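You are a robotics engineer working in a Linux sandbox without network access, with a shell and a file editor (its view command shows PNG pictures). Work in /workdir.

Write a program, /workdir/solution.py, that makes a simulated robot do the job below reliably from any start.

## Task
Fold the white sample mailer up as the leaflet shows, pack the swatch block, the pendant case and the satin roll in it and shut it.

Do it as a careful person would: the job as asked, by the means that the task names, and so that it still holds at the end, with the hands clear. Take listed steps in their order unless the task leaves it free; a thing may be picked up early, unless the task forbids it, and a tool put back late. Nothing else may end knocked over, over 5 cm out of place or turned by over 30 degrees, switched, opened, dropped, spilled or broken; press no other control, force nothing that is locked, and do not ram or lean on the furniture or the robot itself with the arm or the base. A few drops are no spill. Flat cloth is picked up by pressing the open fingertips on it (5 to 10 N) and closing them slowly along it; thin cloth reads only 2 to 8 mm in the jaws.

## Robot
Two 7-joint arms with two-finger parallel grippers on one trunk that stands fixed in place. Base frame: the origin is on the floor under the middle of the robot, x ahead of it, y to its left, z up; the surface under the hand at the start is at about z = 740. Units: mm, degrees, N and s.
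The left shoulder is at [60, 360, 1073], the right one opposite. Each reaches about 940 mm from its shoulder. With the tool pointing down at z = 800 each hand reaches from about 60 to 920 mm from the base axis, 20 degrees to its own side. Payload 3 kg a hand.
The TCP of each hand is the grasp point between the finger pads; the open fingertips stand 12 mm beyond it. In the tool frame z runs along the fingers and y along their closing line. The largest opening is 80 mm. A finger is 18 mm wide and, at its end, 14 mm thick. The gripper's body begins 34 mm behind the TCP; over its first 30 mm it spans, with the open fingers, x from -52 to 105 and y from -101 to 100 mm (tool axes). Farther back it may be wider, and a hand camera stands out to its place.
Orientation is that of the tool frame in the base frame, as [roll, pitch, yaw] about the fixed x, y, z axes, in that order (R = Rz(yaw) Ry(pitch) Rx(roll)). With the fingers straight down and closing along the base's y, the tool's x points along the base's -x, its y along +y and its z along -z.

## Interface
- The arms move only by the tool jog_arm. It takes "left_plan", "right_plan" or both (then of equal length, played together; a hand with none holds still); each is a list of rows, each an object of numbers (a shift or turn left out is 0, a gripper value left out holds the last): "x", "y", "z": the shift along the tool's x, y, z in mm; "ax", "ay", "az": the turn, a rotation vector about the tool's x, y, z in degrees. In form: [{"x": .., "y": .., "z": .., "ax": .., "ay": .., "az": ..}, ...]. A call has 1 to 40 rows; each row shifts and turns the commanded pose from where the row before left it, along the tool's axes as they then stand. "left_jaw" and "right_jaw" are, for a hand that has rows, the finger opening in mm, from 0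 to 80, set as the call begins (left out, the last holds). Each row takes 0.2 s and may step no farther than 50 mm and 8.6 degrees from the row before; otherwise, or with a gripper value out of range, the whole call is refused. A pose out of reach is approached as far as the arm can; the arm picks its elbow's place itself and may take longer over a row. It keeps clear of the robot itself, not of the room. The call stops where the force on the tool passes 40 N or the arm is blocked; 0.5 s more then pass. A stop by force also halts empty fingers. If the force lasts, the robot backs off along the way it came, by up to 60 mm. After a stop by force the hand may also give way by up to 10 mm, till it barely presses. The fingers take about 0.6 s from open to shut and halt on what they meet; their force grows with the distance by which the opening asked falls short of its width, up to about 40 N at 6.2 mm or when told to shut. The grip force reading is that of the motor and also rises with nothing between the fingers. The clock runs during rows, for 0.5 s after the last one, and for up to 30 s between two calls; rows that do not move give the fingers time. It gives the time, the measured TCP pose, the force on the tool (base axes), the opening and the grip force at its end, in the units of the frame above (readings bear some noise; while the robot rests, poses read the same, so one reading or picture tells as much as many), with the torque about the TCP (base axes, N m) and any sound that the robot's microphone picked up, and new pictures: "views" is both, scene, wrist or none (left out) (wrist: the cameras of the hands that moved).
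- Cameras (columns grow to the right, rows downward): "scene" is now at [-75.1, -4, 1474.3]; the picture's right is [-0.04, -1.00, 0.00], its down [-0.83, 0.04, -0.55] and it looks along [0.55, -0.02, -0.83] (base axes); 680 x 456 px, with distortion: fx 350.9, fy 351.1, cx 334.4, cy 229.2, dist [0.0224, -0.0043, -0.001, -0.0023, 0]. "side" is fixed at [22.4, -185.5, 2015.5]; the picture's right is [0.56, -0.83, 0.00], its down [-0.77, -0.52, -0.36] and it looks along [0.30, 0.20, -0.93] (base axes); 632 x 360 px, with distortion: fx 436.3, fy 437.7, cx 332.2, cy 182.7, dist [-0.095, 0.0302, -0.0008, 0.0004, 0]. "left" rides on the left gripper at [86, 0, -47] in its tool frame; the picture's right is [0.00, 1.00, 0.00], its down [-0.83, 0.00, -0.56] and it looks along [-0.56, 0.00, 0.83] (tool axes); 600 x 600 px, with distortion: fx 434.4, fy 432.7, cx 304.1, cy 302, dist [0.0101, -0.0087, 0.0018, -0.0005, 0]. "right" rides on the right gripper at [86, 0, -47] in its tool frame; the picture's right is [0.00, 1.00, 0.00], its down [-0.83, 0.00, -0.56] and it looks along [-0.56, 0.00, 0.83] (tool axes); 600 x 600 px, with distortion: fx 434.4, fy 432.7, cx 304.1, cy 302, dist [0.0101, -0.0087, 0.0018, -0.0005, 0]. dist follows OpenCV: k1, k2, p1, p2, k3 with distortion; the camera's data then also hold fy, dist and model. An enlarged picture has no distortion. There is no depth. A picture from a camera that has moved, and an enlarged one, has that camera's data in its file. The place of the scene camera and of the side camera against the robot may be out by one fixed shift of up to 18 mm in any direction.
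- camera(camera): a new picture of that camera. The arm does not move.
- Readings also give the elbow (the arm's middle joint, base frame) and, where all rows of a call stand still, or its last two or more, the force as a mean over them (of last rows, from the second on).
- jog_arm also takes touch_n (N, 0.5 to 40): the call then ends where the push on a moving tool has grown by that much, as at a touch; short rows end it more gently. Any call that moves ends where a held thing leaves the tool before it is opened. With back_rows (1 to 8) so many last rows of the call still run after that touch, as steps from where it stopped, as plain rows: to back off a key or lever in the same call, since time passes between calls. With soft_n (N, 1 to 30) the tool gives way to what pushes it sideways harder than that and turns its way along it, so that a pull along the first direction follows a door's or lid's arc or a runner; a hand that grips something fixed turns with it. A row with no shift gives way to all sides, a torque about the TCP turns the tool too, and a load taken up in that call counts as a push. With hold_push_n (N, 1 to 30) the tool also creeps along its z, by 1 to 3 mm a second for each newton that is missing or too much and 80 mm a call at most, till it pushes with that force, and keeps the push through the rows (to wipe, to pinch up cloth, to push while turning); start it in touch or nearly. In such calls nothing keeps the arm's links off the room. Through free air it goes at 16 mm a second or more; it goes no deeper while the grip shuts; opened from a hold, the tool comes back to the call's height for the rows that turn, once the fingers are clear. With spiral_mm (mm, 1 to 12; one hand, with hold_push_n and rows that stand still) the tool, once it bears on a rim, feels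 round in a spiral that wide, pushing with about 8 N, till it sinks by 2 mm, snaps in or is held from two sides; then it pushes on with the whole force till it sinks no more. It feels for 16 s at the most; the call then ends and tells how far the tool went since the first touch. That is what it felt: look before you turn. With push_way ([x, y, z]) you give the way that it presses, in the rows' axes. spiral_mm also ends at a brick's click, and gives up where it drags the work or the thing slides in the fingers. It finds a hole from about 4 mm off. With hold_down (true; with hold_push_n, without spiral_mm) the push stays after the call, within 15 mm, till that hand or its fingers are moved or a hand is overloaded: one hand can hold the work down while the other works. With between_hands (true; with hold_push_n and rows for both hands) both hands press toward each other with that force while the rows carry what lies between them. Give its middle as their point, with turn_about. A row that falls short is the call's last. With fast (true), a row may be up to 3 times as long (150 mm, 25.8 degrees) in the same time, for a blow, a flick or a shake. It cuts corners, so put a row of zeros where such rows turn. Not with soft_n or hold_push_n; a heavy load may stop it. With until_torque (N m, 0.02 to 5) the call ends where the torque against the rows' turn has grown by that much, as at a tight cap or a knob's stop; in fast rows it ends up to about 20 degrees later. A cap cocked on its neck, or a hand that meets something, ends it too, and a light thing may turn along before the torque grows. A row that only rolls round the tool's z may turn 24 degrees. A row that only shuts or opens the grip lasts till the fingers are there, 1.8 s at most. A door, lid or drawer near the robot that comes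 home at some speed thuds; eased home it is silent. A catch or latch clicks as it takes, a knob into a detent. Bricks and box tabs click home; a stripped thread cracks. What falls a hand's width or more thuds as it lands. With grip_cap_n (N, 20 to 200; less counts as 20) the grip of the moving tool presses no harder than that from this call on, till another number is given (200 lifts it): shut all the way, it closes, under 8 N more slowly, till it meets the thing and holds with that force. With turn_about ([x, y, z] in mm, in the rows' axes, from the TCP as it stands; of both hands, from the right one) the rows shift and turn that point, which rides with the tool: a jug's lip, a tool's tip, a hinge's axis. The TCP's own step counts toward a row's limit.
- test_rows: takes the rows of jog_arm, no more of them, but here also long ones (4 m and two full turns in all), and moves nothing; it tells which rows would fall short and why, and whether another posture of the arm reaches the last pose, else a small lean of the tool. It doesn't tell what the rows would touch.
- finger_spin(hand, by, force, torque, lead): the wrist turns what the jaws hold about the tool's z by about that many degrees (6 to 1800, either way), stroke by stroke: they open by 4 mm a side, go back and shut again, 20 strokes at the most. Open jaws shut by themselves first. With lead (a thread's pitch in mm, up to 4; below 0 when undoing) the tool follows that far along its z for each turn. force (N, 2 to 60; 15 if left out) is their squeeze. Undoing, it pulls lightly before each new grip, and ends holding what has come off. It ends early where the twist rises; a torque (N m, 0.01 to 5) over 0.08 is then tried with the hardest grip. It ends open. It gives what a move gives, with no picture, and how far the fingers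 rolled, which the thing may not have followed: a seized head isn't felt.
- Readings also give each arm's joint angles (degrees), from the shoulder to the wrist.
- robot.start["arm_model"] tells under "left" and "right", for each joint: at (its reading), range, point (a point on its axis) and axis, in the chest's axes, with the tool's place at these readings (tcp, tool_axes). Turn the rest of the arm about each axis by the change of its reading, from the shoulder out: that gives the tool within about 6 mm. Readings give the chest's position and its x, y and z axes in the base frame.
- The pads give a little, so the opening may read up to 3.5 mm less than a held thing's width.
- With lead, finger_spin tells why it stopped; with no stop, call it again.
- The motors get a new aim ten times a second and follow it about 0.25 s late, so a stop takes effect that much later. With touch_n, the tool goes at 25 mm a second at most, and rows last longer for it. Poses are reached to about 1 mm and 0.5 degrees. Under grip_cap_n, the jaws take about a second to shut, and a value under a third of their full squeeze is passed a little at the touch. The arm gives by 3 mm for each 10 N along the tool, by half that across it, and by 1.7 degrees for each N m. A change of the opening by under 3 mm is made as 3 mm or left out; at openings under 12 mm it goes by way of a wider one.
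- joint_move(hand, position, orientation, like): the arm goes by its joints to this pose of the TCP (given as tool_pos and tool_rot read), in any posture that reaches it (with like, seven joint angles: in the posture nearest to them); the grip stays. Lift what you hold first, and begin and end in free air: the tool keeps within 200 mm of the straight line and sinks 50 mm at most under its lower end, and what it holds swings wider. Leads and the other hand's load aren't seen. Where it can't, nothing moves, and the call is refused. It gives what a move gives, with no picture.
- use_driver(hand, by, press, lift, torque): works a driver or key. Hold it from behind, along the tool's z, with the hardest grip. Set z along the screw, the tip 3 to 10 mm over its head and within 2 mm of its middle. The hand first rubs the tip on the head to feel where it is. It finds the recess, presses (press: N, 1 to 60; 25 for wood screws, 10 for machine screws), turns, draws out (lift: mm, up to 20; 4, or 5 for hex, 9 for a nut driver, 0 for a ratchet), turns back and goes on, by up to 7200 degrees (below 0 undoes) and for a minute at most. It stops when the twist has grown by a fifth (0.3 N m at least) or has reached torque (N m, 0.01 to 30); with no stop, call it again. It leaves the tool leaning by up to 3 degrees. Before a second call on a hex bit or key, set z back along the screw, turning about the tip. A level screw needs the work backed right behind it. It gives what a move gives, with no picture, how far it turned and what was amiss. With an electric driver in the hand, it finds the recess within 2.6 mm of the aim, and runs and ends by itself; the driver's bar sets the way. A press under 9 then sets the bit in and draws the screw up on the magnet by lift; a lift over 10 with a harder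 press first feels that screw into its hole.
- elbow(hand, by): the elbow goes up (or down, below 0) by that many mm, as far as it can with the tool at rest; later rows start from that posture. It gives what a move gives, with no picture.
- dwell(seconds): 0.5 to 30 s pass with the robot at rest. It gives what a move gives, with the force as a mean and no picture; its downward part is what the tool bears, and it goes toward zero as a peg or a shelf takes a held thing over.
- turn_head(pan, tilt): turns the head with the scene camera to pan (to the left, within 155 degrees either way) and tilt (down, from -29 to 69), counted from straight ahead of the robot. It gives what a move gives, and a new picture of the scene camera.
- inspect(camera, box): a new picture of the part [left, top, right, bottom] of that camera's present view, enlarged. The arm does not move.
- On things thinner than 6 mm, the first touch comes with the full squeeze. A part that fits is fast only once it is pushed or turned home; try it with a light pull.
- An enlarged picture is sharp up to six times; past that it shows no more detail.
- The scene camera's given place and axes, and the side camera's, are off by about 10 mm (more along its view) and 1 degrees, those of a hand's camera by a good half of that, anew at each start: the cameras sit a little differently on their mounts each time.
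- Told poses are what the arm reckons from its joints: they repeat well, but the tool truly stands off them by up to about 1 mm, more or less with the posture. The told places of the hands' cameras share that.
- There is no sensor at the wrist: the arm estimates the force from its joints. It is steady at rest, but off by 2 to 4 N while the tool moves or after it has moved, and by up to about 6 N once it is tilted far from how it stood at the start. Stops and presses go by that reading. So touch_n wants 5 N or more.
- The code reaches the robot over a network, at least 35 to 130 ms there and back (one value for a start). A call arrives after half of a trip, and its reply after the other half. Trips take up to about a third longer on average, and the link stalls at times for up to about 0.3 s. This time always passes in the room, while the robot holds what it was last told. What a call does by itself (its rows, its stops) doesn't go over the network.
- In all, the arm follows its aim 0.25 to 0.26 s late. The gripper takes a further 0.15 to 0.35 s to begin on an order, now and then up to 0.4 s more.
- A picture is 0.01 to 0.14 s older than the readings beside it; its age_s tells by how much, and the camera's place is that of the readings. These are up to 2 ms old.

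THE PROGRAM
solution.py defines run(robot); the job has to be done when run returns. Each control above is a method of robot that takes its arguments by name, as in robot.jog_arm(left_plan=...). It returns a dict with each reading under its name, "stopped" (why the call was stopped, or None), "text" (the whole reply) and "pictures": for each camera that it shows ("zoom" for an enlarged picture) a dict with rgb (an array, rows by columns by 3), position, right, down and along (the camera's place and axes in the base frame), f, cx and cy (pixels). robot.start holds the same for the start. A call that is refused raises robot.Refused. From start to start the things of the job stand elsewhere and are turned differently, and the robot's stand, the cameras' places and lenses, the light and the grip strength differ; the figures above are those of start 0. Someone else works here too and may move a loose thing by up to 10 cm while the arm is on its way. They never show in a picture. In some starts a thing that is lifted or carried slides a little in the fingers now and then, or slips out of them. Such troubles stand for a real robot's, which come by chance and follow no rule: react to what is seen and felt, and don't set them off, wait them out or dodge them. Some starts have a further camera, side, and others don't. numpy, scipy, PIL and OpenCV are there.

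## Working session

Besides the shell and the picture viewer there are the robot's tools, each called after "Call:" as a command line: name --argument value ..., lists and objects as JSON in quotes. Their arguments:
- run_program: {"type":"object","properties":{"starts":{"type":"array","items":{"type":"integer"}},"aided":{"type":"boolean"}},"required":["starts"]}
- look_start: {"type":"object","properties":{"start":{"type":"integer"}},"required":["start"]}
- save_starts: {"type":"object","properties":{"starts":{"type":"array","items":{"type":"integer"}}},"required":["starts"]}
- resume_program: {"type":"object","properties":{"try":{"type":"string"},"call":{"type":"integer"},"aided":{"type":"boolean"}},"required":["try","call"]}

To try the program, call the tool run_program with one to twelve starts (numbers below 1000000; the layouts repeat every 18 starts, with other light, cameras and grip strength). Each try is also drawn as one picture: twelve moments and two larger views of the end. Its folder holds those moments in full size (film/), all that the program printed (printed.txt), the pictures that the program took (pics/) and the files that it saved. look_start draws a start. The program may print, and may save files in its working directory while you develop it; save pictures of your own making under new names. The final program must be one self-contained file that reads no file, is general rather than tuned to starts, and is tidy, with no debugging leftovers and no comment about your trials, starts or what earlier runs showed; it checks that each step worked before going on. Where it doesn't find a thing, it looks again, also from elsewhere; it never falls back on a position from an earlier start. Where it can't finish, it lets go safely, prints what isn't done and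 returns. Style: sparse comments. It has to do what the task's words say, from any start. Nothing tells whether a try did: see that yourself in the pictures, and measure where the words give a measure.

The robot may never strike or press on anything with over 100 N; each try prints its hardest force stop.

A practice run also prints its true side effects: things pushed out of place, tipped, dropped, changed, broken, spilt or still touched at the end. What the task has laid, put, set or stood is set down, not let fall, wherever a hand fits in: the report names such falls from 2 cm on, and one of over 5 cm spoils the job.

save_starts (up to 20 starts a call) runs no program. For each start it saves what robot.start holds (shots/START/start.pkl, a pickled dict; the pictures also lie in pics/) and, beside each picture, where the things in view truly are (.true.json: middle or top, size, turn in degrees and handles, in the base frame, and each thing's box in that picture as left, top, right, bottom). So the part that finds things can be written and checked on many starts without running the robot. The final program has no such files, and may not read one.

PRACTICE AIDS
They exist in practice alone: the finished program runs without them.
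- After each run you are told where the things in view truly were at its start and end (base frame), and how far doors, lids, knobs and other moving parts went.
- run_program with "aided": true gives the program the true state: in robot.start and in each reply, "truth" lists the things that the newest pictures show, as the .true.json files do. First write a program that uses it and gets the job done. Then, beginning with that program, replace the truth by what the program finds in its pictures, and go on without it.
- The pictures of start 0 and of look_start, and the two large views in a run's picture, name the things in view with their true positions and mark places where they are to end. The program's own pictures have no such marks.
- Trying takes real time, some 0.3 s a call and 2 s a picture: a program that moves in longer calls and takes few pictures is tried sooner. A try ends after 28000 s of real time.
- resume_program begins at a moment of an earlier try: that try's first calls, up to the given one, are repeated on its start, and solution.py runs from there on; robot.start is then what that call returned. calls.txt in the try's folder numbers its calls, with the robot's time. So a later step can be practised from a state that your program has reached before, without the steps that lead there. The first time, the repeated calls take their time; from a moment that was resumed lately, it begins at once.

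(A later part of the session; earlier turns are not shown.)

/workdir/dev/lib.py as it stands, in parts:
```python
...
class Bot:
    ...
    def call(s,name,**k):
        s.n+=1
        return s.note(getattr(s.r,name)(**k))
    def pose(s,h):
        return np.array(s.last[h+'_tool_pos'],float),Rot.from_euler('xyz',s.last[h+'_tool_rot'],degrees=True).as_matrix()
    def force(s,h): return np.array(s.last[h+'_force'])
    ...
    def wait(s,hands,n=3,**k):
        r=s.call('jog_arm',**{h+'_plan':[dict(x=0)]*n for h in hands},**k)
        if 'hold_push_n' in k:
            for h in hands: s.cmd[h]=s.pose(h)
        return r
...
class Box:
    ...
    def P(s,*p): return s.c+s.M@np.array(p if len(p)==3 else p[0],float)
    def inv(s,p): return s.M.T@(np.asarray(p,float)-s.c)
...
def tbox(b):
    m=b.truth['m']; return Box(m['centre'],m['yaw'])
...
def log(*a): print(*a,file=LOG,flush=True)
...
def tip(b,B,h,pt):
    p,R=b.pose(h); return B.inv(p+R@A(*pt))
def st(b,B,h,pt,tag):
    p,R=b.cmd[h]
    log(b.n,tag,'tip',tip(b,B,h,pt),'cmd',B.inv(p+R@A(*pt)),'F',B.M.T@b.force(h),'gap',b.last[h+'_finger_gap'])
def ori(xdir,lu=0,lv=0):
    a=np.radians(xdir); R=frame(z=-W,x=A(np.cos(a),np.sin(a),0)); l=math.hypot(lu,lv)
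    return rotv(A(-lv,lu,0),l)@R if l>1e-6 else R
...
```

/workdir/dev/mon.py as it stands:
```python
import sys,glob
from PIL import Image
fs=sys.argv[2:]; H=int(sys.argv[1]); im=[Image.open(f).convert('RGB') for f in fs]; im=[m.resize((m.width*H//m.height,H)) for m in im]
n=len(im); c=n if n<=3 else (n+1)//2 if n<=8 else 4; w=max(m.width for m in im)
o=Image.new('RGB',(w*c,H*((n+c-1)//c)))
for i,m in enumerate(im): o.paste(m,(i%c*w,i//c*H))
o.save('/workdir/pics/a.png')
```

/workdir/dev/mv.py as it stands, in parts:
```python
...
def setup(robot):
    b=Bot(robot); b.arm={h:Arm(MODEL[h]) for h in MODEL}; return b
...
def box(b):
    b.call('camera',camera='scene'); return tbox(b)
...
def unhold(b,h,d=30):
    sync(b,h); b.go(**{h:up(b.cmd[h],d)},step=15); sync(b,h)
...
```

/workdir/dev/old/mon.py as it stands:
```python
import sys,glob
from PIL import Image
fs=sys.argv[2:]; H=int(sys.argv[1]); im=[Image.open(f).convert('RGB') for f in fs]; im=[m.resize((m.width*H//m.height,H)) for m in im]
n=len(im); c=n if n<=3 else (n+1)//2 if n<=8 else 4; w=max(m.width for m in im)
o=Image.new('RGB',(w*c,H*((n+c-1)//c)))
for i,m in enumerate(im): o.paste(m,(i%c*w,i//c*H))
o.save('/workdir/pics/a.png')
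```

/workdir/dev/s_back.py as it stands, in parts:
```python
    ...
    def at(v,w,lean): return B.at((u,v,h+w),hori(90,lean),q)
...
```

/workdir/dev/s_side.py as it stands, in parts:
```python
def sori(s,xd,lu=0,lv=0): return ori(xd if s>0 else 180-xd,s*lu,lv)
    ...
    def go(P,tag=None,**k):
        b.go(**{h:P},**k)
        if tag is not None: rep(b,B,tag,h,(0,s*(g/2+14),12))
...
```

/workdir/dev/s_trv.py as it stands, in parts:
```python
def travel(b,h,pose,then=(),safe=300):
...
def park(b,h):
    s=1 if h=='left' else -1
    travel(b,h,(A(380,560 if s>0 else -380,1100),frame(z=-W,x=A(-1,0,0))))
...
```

Call:
run_program --starts '[2,15,17,4,9,0]' --aided true

```text
start 2: the program ran to its end; ended at 32 s after 23 calls; force stops 0; side effects: sample mailer is still touched; picture: runs/076_start2/film.png
truly, at the start (base frame, mm): white sample mailer middle [439.0, 222.0, 741.0], turned -123.0 degrees; swatch block middle [436.0, -219.0, 758.0], turned -139.0 degrees; white sample mailer inside top [442.0, 220.0, 743.0], turned -123.0 degrees; pendant case middle [384.0, -152.0, 758.0], turned -146.0 degrees; satin roll middle [332.0, -85.0, 758.0], turned -142.0 degrees; mailing box lid middle [744.0, -187.0, 900.0], turned to 25.8 degrees (shut 0.0, open 125.0); white sample mailer left back ear middle [594.0, 285.0, 741.0], turned to 0.0 degrees (shut 90.0, open 0.0); white sample mailer left outer wall middle [511.0, 336.0, 741.0], turned to 0.0 degrees (shut 90.0, open 0.0); white sample mailer left wall top middle [528.0, 361.0, 741.0], turned to 0.0 degrees (shut 90.0, open 0.0); white sample mailer left inner wall middle [543.0, 386.0, 741.0], turned to 0.0 degrees (shut 90.0, open 0.0); white sample mailer back wall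 middle [521.0, 169.0, 741.0], turned to -0.0 degrees (shut 90.0, open 0.0); white sample mailer left lid wing middle [668.0, 214.0, 741.0], turned to 0.0 degrees (shut 90.0, open 0.0); mailing box middle [741.0, -187.0, 781.0], turned -83.0 degrees; white sample mailer left front ear middle [431.0, 390.0, 741.0], turned to -0.0 degrees (shut 90.0, open 0.0); white sample mailer lid middle [602.0, 117.0, 741.0], turned to 0.0 degrees (shut 90.0, open 0.0); white sample mailer front wall middle [356.0, 275.0, 741.0], turned to 0.0 degrees (shut 90.0, open 0.0)
truly, at the end (base frame, mm): white sample mailer middle [439.0, 222.0, 741.0], turned -123.0 degrees; swatch block middle [436.0, -219.0, 758.0], turned -139.0 degrees; white sample mailer inside top [442.0, 220.0, 743.0], turned -123.0 degrees; pendant case middle [384.0, -152.0, 758.0], turned -146.0 degrees; satin roll middle [332.0, -85.0, 758.0], turned -142.0 degrees; white sample mailer back wall middle [521.0, 169.0, 741.0], turned to 0.0 degrees (shut 90.0, open 0.0); white sample mailer left outer wall middle [511.0, 336.0, 741.0], turned to 0.0 degrees (shut 90.0, open 0.0); white sample mailer front wall middle [356.0, 275.0, 741.0], turned to 0.0 degrees (shut 90.0, open 0.0); white sample mailer left back ear middle [594.0, 285.0, 741.0], turned to 0.0 degrees (shut 90.0, open 0.0); white sample mailer left wall top middle [528.0, 361.0, 742.0], turned to -0.0 degrees (shut 90.0, open 0.0); white sample mailer left front ear middle [431.0, 390.0, 741.0], turned to 0.0 degrees (shut 90.0, open 0.0); white sample mailer right outer wall middle [366.0, 108.0, 741.0], turned to 0.0 degrees (shut 90.0, open 0.0); white sample mailer left inner wall middle [543.0, 386.0, 742.0], turned to -0.0 degrees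 (shut 90.0, open 0.0); white sample mailer lid middle [602.0, 117.0, 742.0], turned to -0.0 degrees (shut 90.0, open 0.0); white sample mailer right back ear middle [446.0, 55.0, 741.0], turned to 0.0 degrees (shut 90.0, open 0.0); white sample mailer right wall top middle [350.0, 83.0, 742.0], turned to -0.0 degrees (shut 90.0, open 0.0)
truly, parts that move: mailing box lid turns from 0 (shut) to 125 (open) degrees: 25.8 at the start, 25.8 to 25.8 on the way, 25.8 at the end; white sample mailer left back ear turns from 90 (shut) to 0 (open) degrees: 0 at the start, 0 to 0 on the way, 0 at the end; white sample mailer left outer wall turns from 90 (shut) to 0 (open) degrees: 0 at the start, 0 to 0 on the way, 0 at the end; white sample mailer left wall top turns from 90 (shut) to 0 (open) degrees: 0 at the start, 0 to 0 on the way, -0 at the end; white sample mailer left inner wall turns from 90 (shut) to 0 (open) degrees: 0 at the start, 0 to 0 on the way, -0 at the end; white sample mailer back wall turns from 90 (shut) to 0 (open) degrees: -0 at the start, -0 to -0 on the way, 0 at the end; white sample mailer left lid wing turns from 90 (shut) to 0 (open) degrees: 0 at the start, 0 to 0 on the way, 0 at the end; white sample mailer left front ear turns from 90 (shut) to 0 (open) degrees: -0 at the start, -0 to -0 on the way, 0 at the end

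start 15: the program ran to its end; ended at 436 s after 246 calls; force stops 0; side effects: none; picture: runs/076_start15/film.png
truly, at the start (base frame, mm): white sample mailer middle [325.0, 29.0, 741.0], turned -87.0 degrees; swatch block middle [280.0, -282.0, 758.0], turned 98.0 degrees; white sample mailer inside top [329.0, 29.0, 743.0], turned -87.0 degrees; pendant case middle [364.0, -275.0, 758.0], turned 91.0 degrees; satin roll middle [449.0, -268.0, 758.0], turned 95.0 degrees; white sample mailer lid middle [519.0, 39.0, 741.0], turned to 0.0 degrees (shut 90.0, open 0.0); white sample mailer tuck flap middle [612.0, 44.0, 741.0], turned to 0.0 degrees (shut 90.0, open 0.0); white sample mailer right lid wing middle [529.0, -77.0, 741.0], turned to 0.0 degrees (shut 90.0, open 0.0); white sample mailer back wall middle [423.0, 34.0, 741.0], turned to -0.0 degrees (shut 90.0, open 0.0); white sample mailer left lid wing middle [516.0, 156.0, 741.0], turned to 0.0 degrees (shut 90.0, open 0.0); sample board middle [364.0, -275.0, 744.0], turned 95.0 degrees; leaflet middle [788.0, 179.0, 873.0], turned -88.0 degrees; white sample mailer right back ear middle [429.0, -103.0, 741.0], turned to 0.0 degrees (shut 90.0, open 0.0); white sample mailer left back ear middle [414.0, 171.0, 741.0], turned to 0.0 degrees (shut 90.0, open 0.0); white sample mailer right inner wall middle [336.0, -165.0, 741.0], turned to 0.0 degrees (shut 90.0, open 0.0); white sample mailer right outer wall middle [332.0, -106.0, 741.0], turned to 0.0 degrees (shut 90.0, open 0.0)
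truly, at the end (base frame, mm): white sample mailer middle [432.0, 204.0, 741.0], turned -90.0 degrees; swatch block middle [280.0, -282.0, 758.0], turned 98.0 degrees; white sample mailer inside top [436.0, 204.0, 743.0], turned -90.0 degrees; pendant case middle [364.0, -275.0, 758.0], turned 91.0 degrees; satin roll middle [449.0, -268.0, 758.0], turned 95.0 degrees; sample board middle [364.0, -275.0, 744.0], turned 95.0 degrees; white sample mailer left lid wing middle [525.0, 320.0, 864.0], turned to 0.1 degrees (shut 90.0, open 0.0); white sample mailer left wall top middle [432.0, 309.0, 795.0], turned to 90.4 degrees (shut 90.0, open 0.0); white sample mailer left outer wall middle [432.0, 312.0, 768.0], turned to 89.5 degrees (shut 90.0, open 0.0); white sample mailer left front ear middle [392.0, 309.0, 767.0], turned to 89.6 degrees (shut 90.0, open 0.0); white sample mailer left inner wall middle [432.0, 305.0, 768.0], turned to 88.8 degrees (shut 90.0, open 0.0); white sample mailer tuck flap middle [552.0, 203.0, 950.0], turned to -0.6 degrees (shut 90.0, open 0.0); white sample mailer left back ear middle [472.0, 309.0, 767.0], turned to 89.6 degrees (shut 90.0, open 0.0); orange t-shirt middle [520.0, 818.0, 776.0], its own corners (two of the hem, then the upper outer ends) [[525.0, 739.0, 745.0], [517.0, 811.0, 745.0], [619.0, 868.0, 745.0], [444.0, 763.0, 745.0]], the middle of its top edge [543.0, 902.0, 749.0], 20% lying open; white sample mailer right front ear middle [392.0, 98.0, 767.0], turned to 89.6 degrees (shut 90.0, open 0.0); white sample mailer right wall top middle [432.0, 98.0, 795.0], turned to 89.2 degrees (shut 90.0, open 0.0)
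truly, parts that move: white sample mailer lid turns from 90 (shut) to 0 (open) degrees: 0 at the start, -33.8 to 24.3 on the way, -16.3 at the end; white sample mailer tuck flap turns from 90 (shut) to 0 (open) degrees: 0 at the start, -0.8 to 4.2 on the way, -0.6 at the end; white sample mailer right lid wing turns from 90 (shut) to 0 (open) degrees: 0 at the start, 0 to 0.3 on the way, 0.3 at the end; white sample mailer back wall turns from 90 (shut) to 0 (open) degrees: -0 at the start, -0 to 132.4 on the way, 89.2 at the end; white sample mailer left lid wing turns from 90 (shut) to 0 (open) degrees: 0 at the start, 0 to 0.2 on the way, 0.1 at the end; white sample mailer right back ear turns from 90 (shut) to 0 (open) degrees: 0 at the start, -1.2 to 171.3 on the way, 89.6 at the end; white sample mailer left back ear turns from 90 (shut) to 0 (open) degrees: 0 at the start, -1.2 to 171.1 on the way, 89.6 at the end; white sample mailer right inner wall turns from 90 (shut) to 0 (open) degrees: 0 at the start, 0 to 109.4 on the way, 90.1 at the end

start 17: the program ran to its end; ended at 653 s after 368 calls; force stops 0; side effects: none; picture: runs/076_start17/film.png
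truly, at the start (base frame, mm): white sample mailer middle [546.0, 253.0, 741.0], turned -38.0 degrees; swatch block middle [504.0, -56.0, 758.0], turned -5.0 degrees; white sample mailer inside top [548.0, 256.0, 743.0], turned -38.0 degrees; pendant case middle [492.0, -140.0, 758.0], turned -12.0 degrees; satin roll middle [479.0, -225.0, 758.0], turned -8.0 degrees; white sample mailer back wall middle [607.0, 330.0, 741.0], turned to -0.0 degrees (shut 90.0, open 0.0); sample board middle [492.0, -140.0, 744.0], turned -8.0 degrees; white sample mailer lid middle [666.0, 406.0, 741.0], turned to 0.0 degrees (shut 90.0, open 0.0); white sample mailer left back ear middle [498.0, 414.0, 741.0], turned to 0.0 degrees (shut 90.0, open 0.0); white sample mailer left lid wing middle [577.0, 480.0, 741.0], turned to 0.0 degrees (shut 90.0, open 0.0); white sample mailer left outer wall middle [440.0, 336.0, 741.0], turned to 0.0 degrees (shut 90.0, open 0.0); mailing box lid middle [864.0, -320.0, 900.0], turned to 25.6 degrees (shut 0.0, open 125.0); white sample mailer left wall top middle [416.0, 355.0, 741.0], turned to 0.0 degrees (shut 90.0, open 0.0); white sample mailer tuck flap middle [724.0, 478.0, 741.0], turned to 0.0 degrees (shut 90.0, open 0.0); white sample mailer right lid wing middle [760.0, 336.0, 741.0], turned to 0.0 degrees (shut 90.0, open 0.0); white sample mailer left inner wall middle [393.0, 373.0, 741.0], turned to 0.0 degrees (shut 90.0, open 0.0)
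truly, at the end (base frame, mm): white sample mailer middle [534.0, 162.0, 741.0], turned -90.0 degrees; swatch block middle [532.0, 205.0, 752.0], turned 1.0 degrees; white sample mailer inside top [538.0, 162.0, 743.0], turned -90.0 degrees; pendant case middle [504.0, 120.0, 752.0], turned -1.0 degrees; satin roll middle [561.0, 119.0, 752.0], turned -10.0 degrees; sample board middle [492.0, -140.0, 744.0], turned -8.0 degrees; white sample mailer left lid wing middle [613.0, 258.0, 870.0], turned to 93.5 degrees (shut 90.0, open 0.0); white sample mailer left wall top middle [533.0, 267.0, 795.0], turned to 89.7 degrees (shut 90.0, open 0.0)
truly, parts that move: white sample mailer back wall turns from 90 (shut) to 0 (open) degrees: -0 at the start, -0 to 134.7 on the way, 89.3 at the end; white sample mailer lid turns from 90 (shut) to 0 (open) degrees: 0 at the start, -35.4 to 24.2 on the way, -19.8 at the end; white sample mailer left back ear turns from 90 (shut) to 0 (open) degrees: 0 at the start, -1 to 172 on the way, 89.6 at the end; white sample mailer left lid wing turns from 90 (shut) to 0 (open) degrees: 0 at the start, -0.2 to 172 on the way, 93.5 at the end; white sample mailer left outer wall turns from 90 (shut) to 0 (open) degrees: 0 at the start, 0 to 90.5 on the way, 89.5 at the end; mailing box lid turns from 0 (shut) to 125 (open) degrees: 25.6 at the start, 25.6 to 25.6 on the way, 25.6 at the end; white sample mailer left wall top turns from 90 (shut) to 0 (open) degrees: 0 at the start, 0 to 99.4 on the way, 89.7 at the end; white sample mailer tuck flap turns from 90 (shut) to 0 (open) degrees: 0 at the start, -1.3 to 122.5 on the way, 67.7 at the end

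start 4: the program ran to its end; ended at 61 s after 37 calls; force stops 0; side effects: none; picture: runs/076_start4/film.png
truly, at the start (base frame, mm): white sample mailer middle [510.0, 163.0, 741.0], turned -108.0 degrees; swatch block middle [496.0, -192.0, 758.0], turned 135.0 degrees; white sample mailer inside top [514.0, 162.0, 743.0], turned -108.0 degrees; pendant case middle [559.0, -135.0, 758.0], turned 128.0 degrees; satin roll middle [622.0, -78.0, 758.0], turned 132.0 degrees; sample board middle [559.0, -135.0, 744.0], turned 132.0 degrees; white sample mailer left outer wall middle [551.0, 292.0, 741.0], turned to 0.0 degrees (shut 90.0, open 0.0); white sample mailer left wall top middle [560.0, 321.0, 741.0], turned to 0.0 degrees (shut 90.0, open 0.0); white sample mailer left inner wall middle [569.0, 349.0, 741.0], turned to 0.0 degrees (shut 90.0, open 0.0); white sample mailer left front ear middle [459.0, 323.0, 741.0], turned to -0.0 degrees (shut 90.0, open 0.0); white sample mailer left back ear middle [644.0, 265.0, 741.0], turned to 0.0 degrees (shut 90.0, open 0.0); white sample mailer right lid wing middle [663.0, -7.0, 741.0], turned to 0.0 degrees (shut 90.0, open 0.0); white sample mailer front wall middle [417.0, 193.0, 741.0], turned to 0.0 degrees (shut 90.0, open 0.0); white sample mailer right back ear middle [561.0, 4.0, 741.0], turned to 0.0 degrees (shut 90.0, open 0.0); white sample mailer back wall middle [604.0, 134.0, 741.0], turned to -0.0 degrees (shut 90.0, open 0.0); mailing box lid middle [945.0, -183.0, 900.0], turned to 25.8 degrees (shut 0.0, open 125.0)
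truly, at the end (base frame, mm): white sample mailer middle [524.0, 158.0, 741.0], turned -106.0 degrees; swatch block middle [496.0, -192.0, 758.0], turned 135.0 degrees; white sample mailer inside top [528.0, 157.0, 743.0], turned -106.0 degrees; pendant case middle [559.0, -135.0, 758.0], turned 128.0 degrees; satin roll middle [622.0, -78.0, 758.0], turned 132.0 degrees; white sample mailer front wall middle [450.0, 180.0, 767.0], turned to 76.7 degrees (shut 90.0, open 0.0); white sample mailer right front ear middle [411.0, 49.0, 766.0], turned to -0.9 degrees (shut 90.0, open 0.0); white sample mailer left back ear middle [656.0, 262.0, 742.0], turned to 0.0 degrees (shut 90.0, open 0.0); white sample mailer left lid wing middle [746.0, 214.0, 742.0], turned to 0.0 degrees (shut 90.0, open 0.0); white sample mailer left front ear middle [488.0, 312.0, 766.0], turned to -0.9 degrees (shut 90.0, open 0.0); white sample mailer right outer wall middle [486.0, 29.0, 742.0], turned to 0.0 degrees (shut 90.0, open 0.0); white sample mailer back wall middle [618.0, 131.0, 741.0], turned to -0.0 degrees (shut 90.0, open 0.0); white sample mailer lid middle [711.0, 103.0, 742.0], turned to 0.0 degrees (shut 90.0, open 0.0); white sample mailer right wall top middle [478.0, 0.0, 742.0], turned to -0.0 degrees (shut 90.0, open 0.0); white sample mailer left outer wall middle [562.0, 288.0, 742.0], turned to 0.0 degrees (shut 90.0, open 0.0); white sample mailer right inner wall middle [469.0, -28.0, 742.0], turned to -0.0 degrees (shut 90.0, open 0.0)
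truly, parts that move: white sample mailer left outer wall turns from 90 (shut) to 0 (open) degrees: 0 at the start, 0 to 0.1 on the way, 0 at the end; white sample mailer left wall top turns from 90 (shut) to 0 (open) degrees: 0 at the start, 0 to 0 on the way, -0 at the end; white sample mailer left inner wall turns from 90 (shut) to 0 (open) degrees: 0 at the start, 0 to 0 on the way, -0 at the end; white sample mailer left front ear turns from 90 (shut) to 0 (open) degrees: -0 at the start, -0.9 to -0 on the way, -0.9 at the end; white sample mailer left back ear turns from 90 (shut) to 0 (open) degrees: 0 at the start, 0 to 0 on the way, 0 at the end; white sample mailer right lid wing turns from 90 (shut) to 0 (open) degrees: 0 at the start, 0 to 0 on the way, 0 at the end; white sample mailer front wall turns from 90 (shut) to 0 (open) degrees: 0 at the start, 0 to 134.9 on the way, 76.7 at the end; white sample mailer right back ear turns from 90 (shut) to 0 (open) degrees: 0 at the start, 0 to 0 on the way, 0 at the end

start 9: the program ran to its end; ended at 615 s after 336 calls; force stops 1, the hardest at 46 N; side effects: sample mailer right side is still touched; sample mailer flap is still touched; picture: runs/076_start9/film.png
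truly, at the start (base frame, mm): white sample mailer middle [466.0, 50.0, 741.0], turned -101.0 degrees; swatch block middle [398.0, -305.0, 758.0], turned 80.0 degrees; white sample mailer inside top [470.0, 50.0, 743.0], turned -101.0 degrees; pendant case middle [481.0, -324.0, 758.0], turned 73.0 degrees; satin roll middle [564.0, -344.0, 758.0], turned 77.0 degrees; white sample mailer back wall middle [562.0, 32.0, 741.0], turned to -0.0 degrees (shut 90.0, open 0.0); white sample mailer left outer wall middle [491.0, 183.0, 741.0], turned to 0.0 degrees (shut 90.0, open 0.0); white sample mailer front wall middle [370.0, 68.0, 741.0], turned to 0.0 degrees (shut 90.0, open 0.0); white sample mailer left wall top middle [496.0, 212.0, 741.0], turned to 0.0 degrees (shut 90.0, open 0.0); sample board middle [481.0, -324.0, 744.0], turned 77.0 degrees; white sample mailer left back ear middle [586.0, 167.0, 741.0], turned to 0.0 degrees (shut 90.0, open 0.0); white sample mailer left front ear middle [396.0, 203.0, 741.0], turned to -0.0 degrees (shut 90.0, open 0.0); white sample mailer left inner wall middle [501.0, 241.0, 741.0], turned to 0.0 degrees (shut 90.0, open 0.0); white sample mailer right outer wall middle [441.0, -82.0, 741.0], turned to 0.0 degrees (shut 90.0, open 0.0); white sample mailer lid middle [657.0, 15.0, 741.0], turned to 0.0 degrees (shut 90.0, open 0.0); white sample mailer right back ear middle [536.0, -102.0, 741.0], turned to 0.0 degrees (shut 90.0, open 0.0)
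truly, at the end (base frame, mm): white sample mailer middle [466.0, 217.0, 741.0], turned -90.0 degrees; swatch block middle [464.0, 261.0, 752.0], turned 1.0 degrees; white sample mailer inside top [470.0, 217.0, 743.0], turned -90.0 degrees; pendant case middle [437.0, 174.0, 752.0], turned 90.0 degrees; satin roll middle [495.0, 174.0, 752.0], turned 79.0 degrees; white sample mailer right wall top middle [466.0, 112.0, 794.0], turned to 91.2 degrees (shut 90.0, open 0.0); white sample mailer right outer wall middle [466.0, 108.0, 768.0], turned to 89.6 degrees (shut 90.0, open 0.0); white sample mailer right inner wall middle [466.0, 115.0, 768.0], turned to 88.0 degrees (shut 90.0, open 0.0); white sample mailer right front ear middle [426.0, 112.0, 767.0], turned to 89.6 degrees (shut 90.0, open 0.0); white sample mailer tuck flap middle [568.0, 217.0, 954.0], turned to -0.7 degrees (shut 90.0, open 0.0); white sample mailer right lid wing middle [531.0, 121.0, 870.0], turned to 94.8 degrees (shut 90.0, open 0.0); white sample mailer lid middle [550.0, 217.0, 863.0], turned to -12.2 degrees (shut 90.0, open 0.0); white sample mailer back wall middle [537.0, 217.0, 768.0], turned to 91.2 degrees (shut 90.0, open 0.0); white sample mailer front wall middle [394.0, 217.0, 768.0], turned to 89.5 degrees (shut 90.0, open 0.0); white sample mailer left lid wing middle [531.0, 312.0, 870.0], turned to 95.9 degrees (shut 90.0, open 0.0); white sample mailer left wall top middle [466.0, 322.0, 795.0], turned to 90.4 degrees (shut 90.0, open 0.0)
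truly, parts that move: white sample mailer back wall turns from 90 (shut) to 0 (open) degrees: -0 at the start, -0 to 132.2 on the way, 91.2 at the end; white sample mailer left outer wall turns from 90 (shut) to 0 (open) degrees: 0 at the start, 0 to 90.5 on the way, 89.5 at the end; white sample mailer front wall turns from 90 (shut) to 0 (open) degrees: 0 at the start, 0 to 135.9 on the way, 89.5 at the end; white sample mailer left wall top turns from 90 (shut) to 0 (open) degrees: 0 at the start, 0 to 99 on the way, 90.4 at the end; white sample mailer left back ear turns from 90 (shut) to 0 (open) degrees: 0 at the start, -1.2 to 171.6 on the way, 89.6 at the end; white sample mailer left front ear turns from 90 (shut) to 0 (open) degrees: -0 at the start, -1.7 to 169.6 on the way, 89.6 at the end; white sample mailer left inner wall turns from 90 (shut) to 0 (open) degrees: 0 at the start, 0 to 105.2 on the way, 88.7 at the end; white sample mailer right outer wall turns from 90 (shut) to 0 (open) degrees: 0 at the start, -0.1 to 90.5 on the way, 89.6 at the end

start 0: the program ran to its end; ended at 335 s after 171 calls; force stops 1, the hardest at 40 N; side effects: sample mailer left front ear is still touched; sample mailer left back ear is still touched; sample mailer lid is still touched; picture: runs/076_start0/film.png
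truly, at the start (base frame, mm): white sample mailer middle [375.0, 82.0, 741.0], turned -62.0 degrees; swatch block middle [543.0, -210.0, 758.0], turned -82.0 degrees; white sample mailer inside top [378.0, 83.0, 743.0], turned -62.0 degrees; pendant case middle [458.0, -217.0, 758.0], turned -89.0 degrees; satin roll middle [373.0, -224.0, 758.0], turned -85.0 degrees; white sample mailer back wall middle [461.0, 127.0, 741.0], turned to -0.0 degrees (shut 90.0, open 0.0); white sample mailer right back ear middle [524.0, 6.0, 741.0], turned to 0.0 degrees (shut 90.0, open 0.0); white sample mailer right outer wall middle [438.0, -38.0, 741.0], turned to 0.0 degrees (shut 90.0, open 0.0); white sample mailer right lid wing middle [604.0, 71.0, 741.0], turned to 0.0 degrees (shut 90.0, open 0.0); white sample mailer lid middle [546.0, 172.0, 741.0], turned to 0.0 degrees (shut 90.0, open 0.0); white sample mailer right wall top middle [452.0, -64.0, 741.0], turned to 0.0 degrees (shut 90.0, open 0.0); white sample mailer right inner wall middle [465.0, -90.0, 741.0], turned to 0.0 degrees (shut 90.0, open 0.0); sample board middle [458.0, -217.0, 744.0], turned -85.0 degrees; white sample mailer front wall middle [288.0, 36.0, 741.0], turned to 0.0 degrees (shut 90.0, open 0.0); white sample mailer left back ear middle [396.0, 248.0, 741.0], turned to 0.0 degrees (shut 90.0, open 0.0); white sample mailer right front ear middle [353.0, -85.0, 741.0], turned to -0.0 degrees (shut 90.0, open 0.0)
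truly, at the end (base frame, mm): white sample mailer middle [460.0, 201.0, 741.0], turned -90.0 degrees; swatch block middle [543.0, -210.0, 758.0], turned -82.0 degrees; white sample mailer inside top [464.0, 201.0, 743.0], turned -90.0 degrees; pendant case middle [458.0, -217.0, 758.0], turned -89.0 degrees; satin roll middle [373.0, -224.0, 758.0], turned -85.0 degrees; white sample mailer right inner wall middle [459.0, 7.0, 742.0], turned to -0.0 degrees (shut 90.0, open 0.0); white sample mailer left front ear middle [419.0, 301.0, 770.0], turned to 99.0 degrees (shut 90.0, open 0.0); white sample mailer left back ear middle [505.0, 298.0, 770.0], turned to 102.4 degrees (shut 90.0, open 0.0); white sample mailer left outer wall middle [462.0, 336.0, 742.0], turned to 0.2 degrees (shut 90.0, open 0.0); white sample mailer right wall top middle [459.0, 36.0, 742.0], turned to -0.0 degrees (shut 90.0, open 0.0); white sample mailer left wall top middle [462.0, 366.0, 742.0], turned to -0.0 degrees (shut 90.0, open 0.0); white sample mailer right outer wall middle [459.0, 66.0, 742.0], turned to 0.0 degrees (shut 90.0, open 0.0); white sample mailer left inner wall middle [462.0, 395.0, 742.0], turned to -0.0 degrees (shut 90.0, open 0.0); white sample mailer left lid wing middle [570.0, 316.0, 860.0], turned to 0.1 degrees (shut 90.0, open 0.0); white sample mailer front wall middle [386.0, 201.0, 768.0], turned to 84.6 degrees (shut 90.0, open 0.0); white sample mailer back wall middle [535.0, 200.0, 768.0], turned to 83.1 degrees (shut 90.0, open 0.0)
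truly, parts that move: white sample mailer back wall turns from 90 (shut) to 0 (open) degrees: -0 at the start, -0 to 131.1 on the way, 83.1 at the end; white sample mailer right back ear turns from 90 (shut) to 0 (open) degrees: 0 at the start, -1.4 to 170.6 on the way, 87.3 at the end; white sample mailer right outer wall turns from 90 (shut) to 0 (open) degrees: 0 at the start, -0.1 to 1.4 on the way, 0 at the end; white sample mailer right lid wing turns from 90 (shut) to 0 (open) degrees: 0 at the start, 0 to 0.2 on the way, 0.1 at the end; white sample mailer lid turns from 90 (shut) to 0 (open) degrees: 0 at the start, -30 to 23.3 on the way, -30 at the end; white sample mailer right wall top turns from 90 (shut) to 0 (open) degrees: 0 at the start, 0 to 0.8 on the way, -0 at the end; white sample mailer right inner wall turns from 90 (shut) to 0 (open) degrees: 0 at the start, 0 to 0 on the way, -0 at the end; white sample mailer front wall turns from 90 (shut) to 0 (open) degrees: 0 at the start, 0 to 136.4 on the way, 84.6 at the end
```

```bash
cd /workdir/runs; for n in 2 15 17 4 9 0; do echo "== $n"; tail -$([ $n = 17 -o $n = 9 ] && echo 34 || echo 9) 076_start$n/log.txt | cut -c1-220; tail -3 076_start$n/printed.txt | cut -c1-200; done
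```

```text
== 2
5 SEE cal |  | m [0. 0.] 0 0
7 SEE cal |  | m [0. 0.] 0 0
10 SEE cal |  | m [0. 0.] 0 0
12 SEE cal |  | m [0. 0.] 0 0
14 SEE cal |  | m [0. 0.] 0 0
hold [-1.9  6.  24.4]
  refused right 0 [ 247.2  227.3 1040. ] it found no way there; nothing moved
  SHORT right 175.1 ['time: 31.5', 'right hand out of reach, approached as far as the arm can: row 1 (row 1: the arm would meet the other arm; short by 22.0 mm and 0.0 degrees)']
HALT  [439.0, 222.0, 741.0] -123.0
== 15
gap 9.2 10.6
231 press L [-4.9 -1.1 18.9] R [-0.9  0.9 16.6] [-105.9    9.3   10.6]
SOUND click, click None
232 press L [-4.9 -4.3 23.5] R [-0.7 -0.2 18.5] [-105.2    9.1    9.7]
SOUND None None
242 SEE sides | B=89 F=90 Lfe=90 Li=89 Lo=90 Lt=90 lid=-16 Rt=89 | m [-2.  0.] 0 0
  jmove right margin -184 None [16.5, -63.0, 3.3, 171.3, 2.8, 71.8, 16.9]
  SHORT right 49.1 ['time: 435.9', 'right hand out of reach, approached as far as the arm can: row 2 (row 2: joint 2, 4 at its end (1 is at the shoulder); short by 6.0 mm and 0.0 degrees)']
HALT Lbe=90 Lfe=90 Li=89 Lo=90 Lt=90 Rfe=90 Rt=89 [432.0, 204.0, 741.0] -90.0
== 17
gap 2.7 2.7
320 twist L [ 2.5 -0.   0.8] R [ 2.9 -1.   0. ] 
gap 2.7 2.7
323 rel L [ 1.2 -0.7  1.2] R [0.  1.1 0.5] 
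gap 35.6 35.6
324 edge L [ 1.5 -0.2  0.8] R [ 0.2 -1.2  0.8] 
gap 35.6 35.6
325 100 L [-1.7 -1.7  0.4] R [ 4.6 -0.5  0.3] 
gap 35.9 35.9
326 120 L [-2.7 -0.8 -0.3] R [ 4.3 -0.1 -0.4] 
gap 30.5 30.5
327 140 L [-2.  -1.2 -1.3] R [ 2.9 -0.7  1.5] 
gap 20.8 21.9
328 180 L [ 1.1 -0.   0.6] R [-0.6 -3.1  3.1] 
gap 5.1 6.2
331 rel L [ 3.6 -1.7  0.8] R [-1.8 -0.6 -0.4] 
gap 30.0 30.0
332 off L [ 1.3 -1.  -0.1] R [-0.4 -0.4  1.7] 
gap 30.0 30.0
337 SEE wings | B=90 F=90 Lfe=90 Li=89 Lw=94 Lo=90 Lt=90 lid=-19 Rw=94 Rt=88 | m [7. 2.] 0 0
344 hold L [ 2.8  0.3 -1.5] R [ 4.1 -4.3 20.5] [110.2   0.8  53.1]
348 twist L [ 3.3  1.  -0.5] R [ 3.6 -3.8 19.8] 
351 rel L [2.5 1.  0.8] R [ 3.8 -2.7 18.9] 
352 edge L [ 2.1 -0.   0. ] R [ 3.5 -3.8 19.4] 
353 (5, 50, 47) L [1.7 1.7 0.4] R [ 3.4 -3.3 19.2] 
354 (17, 82, 38) L [ 3.  -0.2  4. ] R [ 5.7 -4.6 19.9] 
355 (35, 98, 31) L [2.4 0.9 4.6] R [ 5.4 -4.5 19.9] 
356 (57, 105, 24) L [ 3.2 -0.1  0.2] R [ 5.6 -4.6 20.3] 
357 (76, 106, 22) L [ 1.5  0.6 -0.2] R [ 5.5 -4.4 19.7] 
358 roll L [ 3.7  1.5 -0.5] R [ 6.  -4.8 20.6] 
359 press L [ 0.3 -3.5 12.3] R [ 4.8 -3.5 19.1] 
360 off L [ 3.  -0.1 -0.4] R [ 4.3 -2.7 18.2] 
362 free L [3.5 0.2 0.6] R [-0.7 -0.8 -0.5] 
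367 SEE shut | B=89 F=90 Lfe=90 Li=90 Lw=94 Lo=90 Lt=90 lid=-20 Rw=94 Rt=88 tuck=68 | m [-1.  1.] 0 0
== 4
hold [ 0.8  4.9 24.9]
  refused right 0 [ 323.3  118.5 1040. ] it found no way there; nothing moved
  feel right 1 [ 0.3 -0.6  0.5] [2.  0.1 6.9]
edge -123.52474014917671
30 45 L [-0.3  5.7 25.7] R [  1.8 -10.3  -2.1] [  40.6 -111.7   34.4]
34 end L [-0.3  1.2  0.9] R [-2.  -0.1  5.1] [ 38.2 -42.6  31.5]
35 rel L [-0.6  1.5  0.4] R [-0.1 -1.3 -1.7] 
  SHORT right 136.5 ['time: 60.5', 'right hand out of reach, approached as far as the arm can: row 2 (row 2: the arm would meet the other arm; short by 4.0 mm and 0.0 degrees)']
HALT F=77 [524.0, 158.0, 741.0] -106.0
== 9
279 SEE near | Lbe=90 Lfe=90 Li=89 Lo=90 Lt=91 | m [0. 0.] 0 0
gap 51.0 18.2
284 SEE held | B=89 F=89 Li=89 Lt=91 lid=-16 Rbe=90 Rfe=90 Ri=88 Ro=90 Rt=92 | m [0. 0.] 0 0
F [ 0.8 -1.3  1.1]
289 SEE put | B=89 F=89 Li=89 Lt=91 lid=-16 Ri=88 Ro=90 Rt=92 | m [0. 0.] 0 0
293 SEE packed | B=89 F=89 Lfe=90 Li=89 Lo=90 Lt=91 lid=-16 Rt=92 | m [0. 0.] 0 0
300 pinch L [-0.6 -0.1 -1.4] R [ 2.2  3.8 -0.5] 
gap 2.9 2.9
301 twist L [-0.4 -2.6 -2. ] R [2.7 2.8 1. ] 
gap 2.9 2.9
304 rel L [ 0.5 -1.1 -0.8] R [2.3 4.  1.8] 
gap 35.8 35.8
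305 edge L [-1.9 -0.9 -1. ] R [2.2 1.2 1.7] 
gap 35.8 35.8
306 100 L [-4.2 -1.8 -1.3] R [5.4 2.1 4.1] 
gap 35.9 35.9
307 120 L [-4.2 -1.3 -1. ] R [7.6 2.  2. ] 
gap 30.2 30.3
308 140 L [-3.7 -1.9 -0.3] R [6.3 3.6 2.5] 
gap 22.2 22.2
309 180 L [-1.2 -1.4  0.7] R [2.3 2.6 1.8] 
gap 6.8 4.5
312 rel L [-0.  -1.5 -1.6] R [1.7 2.8 2.3] 
gap 30.2 29.6
313 off L [-0.5 -1.5 -1.6] R [2.5 4.  1.6] 
gap 30.2 29.6
318 SEE wings | F=89 Lfe=90 Li=89 Lw=96 Lt=90 lid=-14 Rfe=90 Ri=88 Rw=95 Rt=92 | m [-13.   3.] 0 0
325 hold L [-1.5  1.  -1.7] R [ 4.9 -3.  21. ] [110.2   0.4  53.3]
329 twist L [ 1.8 -1.4 -0.2] R [ 5.  -1.3 20.8] 
332 rel L [-1.  -0.4 -1.5] R [ 6.7 -1.5 21. ] 
333 edge L [-0.5  0.4 -1.5] R [ 5.4 -1.7 21.1] 
334 (5, 50, 47) L [-0.6  0.9 -1.6] R [ 5.2 -1.2 20.1] 
  stopped: 335 stopped in row 8 (left hand): the force on the tool passed its limit at 46 N (the readings are from 
HALT B=91 F=90 Lw=96 Lt=90 lid=-12 Rbe=90 Rfe=90 Ri=88 Rw=95 Ro=90 Rt=91 [466.0, 217.0, 741.0] -90.0
== 0
154 ear L [ 1.  -2.6 22.6] R [-0.  -2.2  0.3] [55.4 54.4 28.3]
155 rel L [ 0.7 -2.  21.9] R [-0.  -1.3 -2.2] 
157 ear L [ 1.4 -1.9 22.5] R [ 0.6 -2.7 -0.8] [140.6 -43.   32.4]
158 ear L [ 1.4 -1.9 22.5] R [ 0.3 -1.5  0. ] [ 92.1 -21.6  32.9]
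159 ear L [ 1.3 -1.7 21.7] R [-0.3 -0.3 -0.5] [ 54.7 -54.5  32.7]
160 rel L [ 0.9 -1.7 21.6] R [-1.4 -1.1 -1.9] 
164 SEE rears | B=89 F=87 Lbe=104 Lfe=102 lid=-30 Rbe=87 Rfe=88 | m [-1.  1.] 0 0
  stopped: 170 stopped in row 4 (right hand): the force on the tool passed its limit at 40 N (the readings are from
HALT B=83 F=85 Lbe=102 Lfe=99 [460.0, 201.0, 741.0] -90.0
```

```bash
cd /workdir/runs; ls 076_start0/film 076_start0/pics | head -60; sed -n 162,172p 076_start0/calls.txt; python3 ../dev/mon.py 456 $(ls 076_start0/pics/*scene.png | tail -1) $(ls 076_start9/pics/*scene.png | tail -1)
```

```text
076_start0/film:
00_0s.png
01_17s.png
02_35s.png
03_58s.png
04_77s.png
05_105s.png
06_125s.png
07_158s.png
08_193s.png
09_243s.png
10_286s.png
11_335s.png

076_start0/pics:
000_left.json
000_left.png
000_right.json
000_right.png
000_scene.json
000_scene.png
000_side.json
000_side.png
005_scene.json
005_scene.png
007_right.json
007_right.png
010_right.json
010_right.png
014_left.json
014_left.png
016_left.json
016_left.png
019_left.json
019_left.png
050_left.json
050_left.png
068_left.json
068_left.png
112_left.json
112_left.png
129_left.json
129_left.png
140_left.json
140_left.png
160_left.json
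160_left.png
181_right.json
181_right.png
200_right.json
200_right.png
207_scene.json
207_scene.png
162 324.9 s joint_move
163 325.9 s jog_arm
164 325.9 s camera
165 326.7 s jog_arm
166 329.7 s joint_move
167 331.1 s jog_arm
168 332.5 s jog_arm
169 333.2 s jog_arm
170 334.7 s jog_arm
171 334.8 s camera
```

View /workdir/pics/a.png

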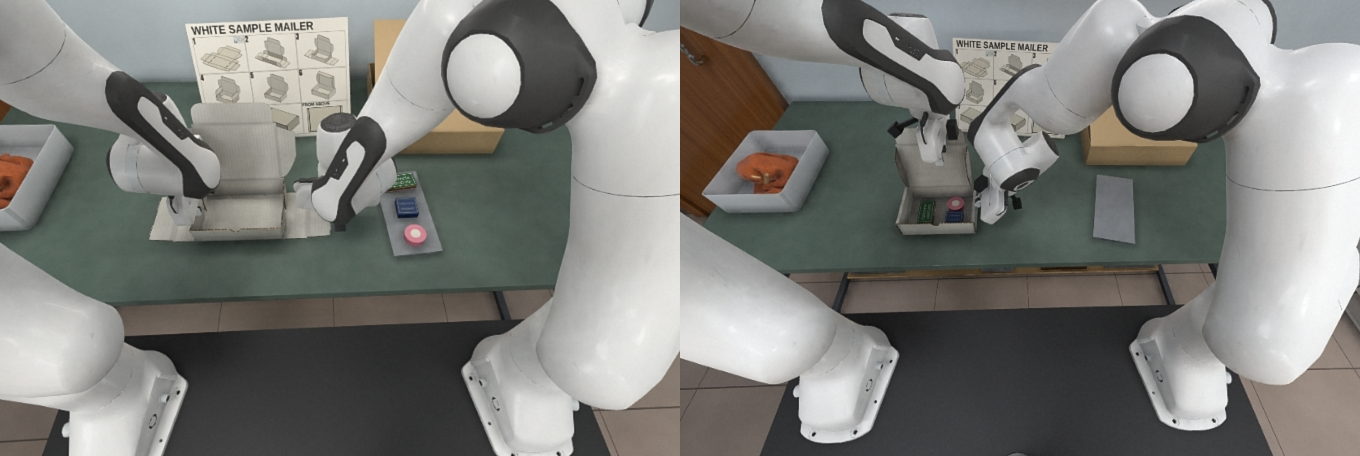

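```bash
cd /workdir/dev; cat > e31.py <<'E'
def run(robot):
    b=setup(robot); B=Box((460,200),-90); s=1; h='right'; R=sori(s,-90,-1); q=(0,14,12)
    log(b.last['right_joint angles'],b.last['right_finger_gap'],b.last['right_elbow'],b.last['left_elbow'])
    st(b,B,h,q,'start')
    for w in (12,7,5,3,2,1,0,-1,-2,-3):
        r=b.go(right=B.at((228,0,w),R,q),step=3); st(b,B,h,q,w); log(b.last['right_torque'],b.force('left'))
    b.call('camera',camera='side'); b.call('camera',camera='right')
E
./mk.sh s_front.py s_back.py s_side.py s_pack.py s_lid.py s_trv.py e31.py
```

```text
(no output)
```

Call:
resume_program --try "076_start0" --call 168 --aided true

```text
start 0: the program ran to its end; ended at 342 s after 12 calls; force stops 0; side effects: sample mailer left front ear is still touched; sample mailer left back ear is still touched; sample mailer lid is still touched; picture: runs/077_start0/film.png
truly, at the start (base frame, mm): white sample mailer middle [375.0, 82.0, 741.0], turned -62.0 degrees; swatch block middle [543.0, -210.0, 758.0], turned -82.0 degrees; white sample mailer inside top [378.0, 83.0, 743.0], turned -62.0 degrees; pendant case middle [458.0, -217.0, 758.0], turned -89.0 degrees; satin roll middle [373.0, -224.0, 758.0], turned -85.0 degrees; white sample mailer back wall middle [461.0, 127.0, 741.0], turned to -0.0 degrees (shut 90.0, open 0.0); white sample mailer right back ear middle [524.0, 6.0, 741.0], turned to 0.0 degrees (shut 90.0, open 0.0); white sample mailer right outer wall middle [438.0, -38.0, 741.0], turned to 0.0 degrees (shut 90.0, open 0.0); white sample mailer right lid wing middle [604.0, 71.0, 741.0], turned to 0.0 degrees (shut 90.0, open 0.0); white sample mailer lid middle [546.0, 172.0, 741.0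], turned to 0.0 degrees (shut 90.0, open 0.0); white sample mailer right wall top middle [452.0, -64.0, 741.0], turned to 0.0 degrees (shut 90.0, open 0.0); white sample mailer right inner wall middle [465.0, -90.0, 741.0], turned to 0.0 degrees (shut 90.0, open 0.0); sample board middle [458.0, -217.0, 744.0], turned -85.0 degrees; white sample mailer front wall middle [288.0, 36.0, 741.0], turned to 0.0 degrees (shut 90.0, open 0.0); white sample mailer left back ear middle [396.0, 248.0, 741.0], turned to 0.0 degrees (shut 90.0, open 0.0); white sample mailer right front ear middle [353.0, -85.0, 741.0], turned to -0.0 degrees (shut 90.0, open 0.0)
truly, at the end (base frame, mm): white sample mailer middle [460.0, 201.0, 741.0], turned -90.0 degrees; swatch block middle [543.0, -210.0, 758.0], turned -82.0 degrees; white sample mailer inside top [464.0, 201.0, 743.0], turned -90.0 degrees; pendant case middle [458.0, -217.0, 758.0], turned -89.0 degrees; satin roll middle [373.0, -224.0, 758.0], turned -85.0 degrees; white sample mailer right inner wall middle [458.0, 6.0, 742.0], turned to -0.0 degrees (shut 90.0, open 0.0); white sample mailer left front ear middle [419.0, 299.0, 768.0], turned to 101.9 degrees (shut 90.0, open 0.0); white sample mailer left back ear middle [502.0, 298.0, 767.0], turned to 103.9 degrees (shut 90.0, open 0.0); white sample mailer left outer wall middle [461.0, 336.0, 742.0], turned to 0.2 degrees (shut 90.0, open 0.0); white sample mailer right wall top middle [459.0, 36.0, 742.0], turned to 0.7 degrees (shut 90.0, open 0.0); white sample mailer left wall top middle [461.0, 365.0, 742.0], turned to -0.0 degrees (shut 90.0, open 0.0); white sample mailer right outer wall middle [459.0, 66.0, 742.0], turned to -0.0 degrees (shut 90.0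, open 0.0); white sample mailer left inner wall middle [461.0, 395.0, 742.0], turned to -0.0 degrees (shut 90.0, open 0.0); white sample mailer front wall middle [387.0, 201.0, 768.0], turned to 87.0 degrees (shut 90.0, open 0.0); white sample mailer back wall middle [532.0, 200.0, 768.0], turned to 88.7 degrees (shut 90.0, open 0.0); white sample mailer left lid wing middle [572.0, 316.0, 857.0], turned to 0.1 degrees (shut 90.0, open 0.0)
truly, parts that move: white sample mailer back wall turns from 90 (shut) to 0 (open) degrees: -0 at the start, -0 to 131.1 on the way, 88.7 at the end; white sample mailer right back ear turns from 90 (shut) to 0 (open) degrees: 0 at the start, -1.4 to 170.6 on the way, 87.3 at the end; white sample mailer right outer wall turns from 90 (shut) to 0 (open) degrees: 0 at the start, -0.1 to 1.4 on the way, -0 at the end; white sample mailer right lid wing turns from 90 (shut) to 0 (open) degrees: 0 at the start, 0 to 0.2 on the way, 0.1 at the end; white sample mailer lid turns from 90 (shut) to 0 (open) degrees: 0 at the start, -30 to 23.3 on the way, -30 at the end; white sample mailer right wall top turns from 90 (shut) to 0 (open) degrees: 0 at the start, 0 to 0.8 on the way, 0.7 at the end; white sample mailer right inner wall turns from 90 (shut) to 0 (open) degrees: 0 at the start, 0 to 0 on the way, -0 at the end; white sample mailer front wall turns from 90 (shut) to 0 (open) degrees: 0 at the start, 0 to 136.4 on the way, 87 at the end
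```

```bash
cd /workdir; dev/lg 1
```

```text
== runs/077_start0 180 341.9 s camera
[37.7, 26.2, 0.6, 133.3, -2.3, 21.3, 40.2] 55.1 [227.9, -228.9, 1319.9] [207.0, 336.9, 1363.9]
0 start tip [229.    0.   29.6] cmd [229.    0.   29.6] F [-1.  -1.5 -0.3] gap 55.1
1 12 tip [228.2  -0.4  11.5] cmd [228.  -0.  12.] F [-0.2 -1.4  0.2] gap 9.9
[-0.24, -0.23, -0.02] [-0.9 -1.5 21.1]
2 7 tip [227.9  -0.    7.1] cmd [228.  -0.   7.] F [-1.2 -2.  -0.9] gap 0.0
[-0.21, -0.27, 0.15] [-1.1 -1.6 21.5]
3 5 tip [228.2  -0.6   5.2] cmd [228.  -0.   5.] F [-1.  -1.9 -1.1] gap 0.0
[-0.14, -0.2, 0.15] [-1.3 -1.5 21.9]
4 3 tip [228.2   0.5   3.5] cmd [228.  -0.   3.] F [-0.1 -1.1 -0.1] gap 0.0
[-0.05, -0.16, 0.13] [-1.3 -1.7 22. ]
5 2 tip [228.6  -0.1   2.7] cmd [228.  -0.   2.] F [-0.4 -1.   0.6] gap 0.0
[-0.08, -0.13, 0.11] [-1.2 -1.5 21.7]
6 1 tip [228.6  -0.3   1.6] cmd [228.  -0.   1.] F [-0.2 -1.5  0.2] gap 0.0
[-0.1, -0.22, 0.13] [-1.2 -1.4 21.7]
7 0 tip [228.2  -0.6   0.6] cmd [228.  -0.   0.] F [-0.6 -2.   0.9] gap 0.0
[-0.13, -0.35, 0.13] [-0.8 -1.7 21.5]
8 -1 tip [228.3  -0.5   0.6] cmd [228.  -0.  -1.] F [-0.5 -4.2  2.5] gap 0.0
[-0.11, -0.31, 0.16] [-0.8 -1.6 21.4]
9 -2 tip [228.3  -0.5   0.5] cmd [228.  -0.  -2.] F [ 0.2 -5.7  5.5] gap 0.0
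[-0.08, -0.29, 0.17] [-0.5 -1.6 21.3]
10 -3 tip [228.3  -0.5   0.5] cmd [228.  -0.  -3.] F [ 0.9 -6.6  8. ] gap 0.0
[-0.06, -0.29, 0.16] [-0.5 -1.5 21.2]
```

```bash
cd /workdir/dev; cat > e32.py <<'E'
def drag(b,B,T,h,xd,n=12):
    R=ori(xd); q=(0,0,12); p=(0,20,3)
    travel(b,h,B.at((0,20,60),R,q),[B.at(p,R,q),T.at(p,R,q)])
    b.go(**{h:B.at((0,20,12),R,q)}); b.go(**{h:B.at((0,20,2),R,q)},step=3)
    b.wait([h],4,hold_push_n=n); st(b,B,h,q,'down')
    z=b.pose(h)[0][2]
    for t in (.25,.5,.75,1):
        K=Box(B.c+(T.c-B.c)*t,B.yaw+(T.yaw-B.yaw)*t); P=K.at(p,R,q); P[0][2]=b.pose(h)[0][2]
        b.go(**{h:P},step=10,turn=3,hold_push_n=n); b.call('camera',camera='scene'); m=b.truth['m']; log(t,K.inv(m['centre']),m['yaw']-K.yaw,b.force(h),b.last[h+'_torque'],tip(b,K,h,q))
    unhold(b,h,60)
def run(robot):
    b=setup(robot); B=tbox(b)
    park(b,'right')
    drag(b,B,Box((470,200),-45),'left',-150)
    park(b,'left'); B=box(b); log(B.c,B.yaw)
    drag(b,B,Box((470,200),-15),'right',-150,20)
    park(b,'right'); B=box(b); log(B.c,B.yaw)
E
./mk.sh s_front.py s_back.py s_side.py s_pack.py s_lid.py s_trv.py e32.py
```

```text
(no output)
```

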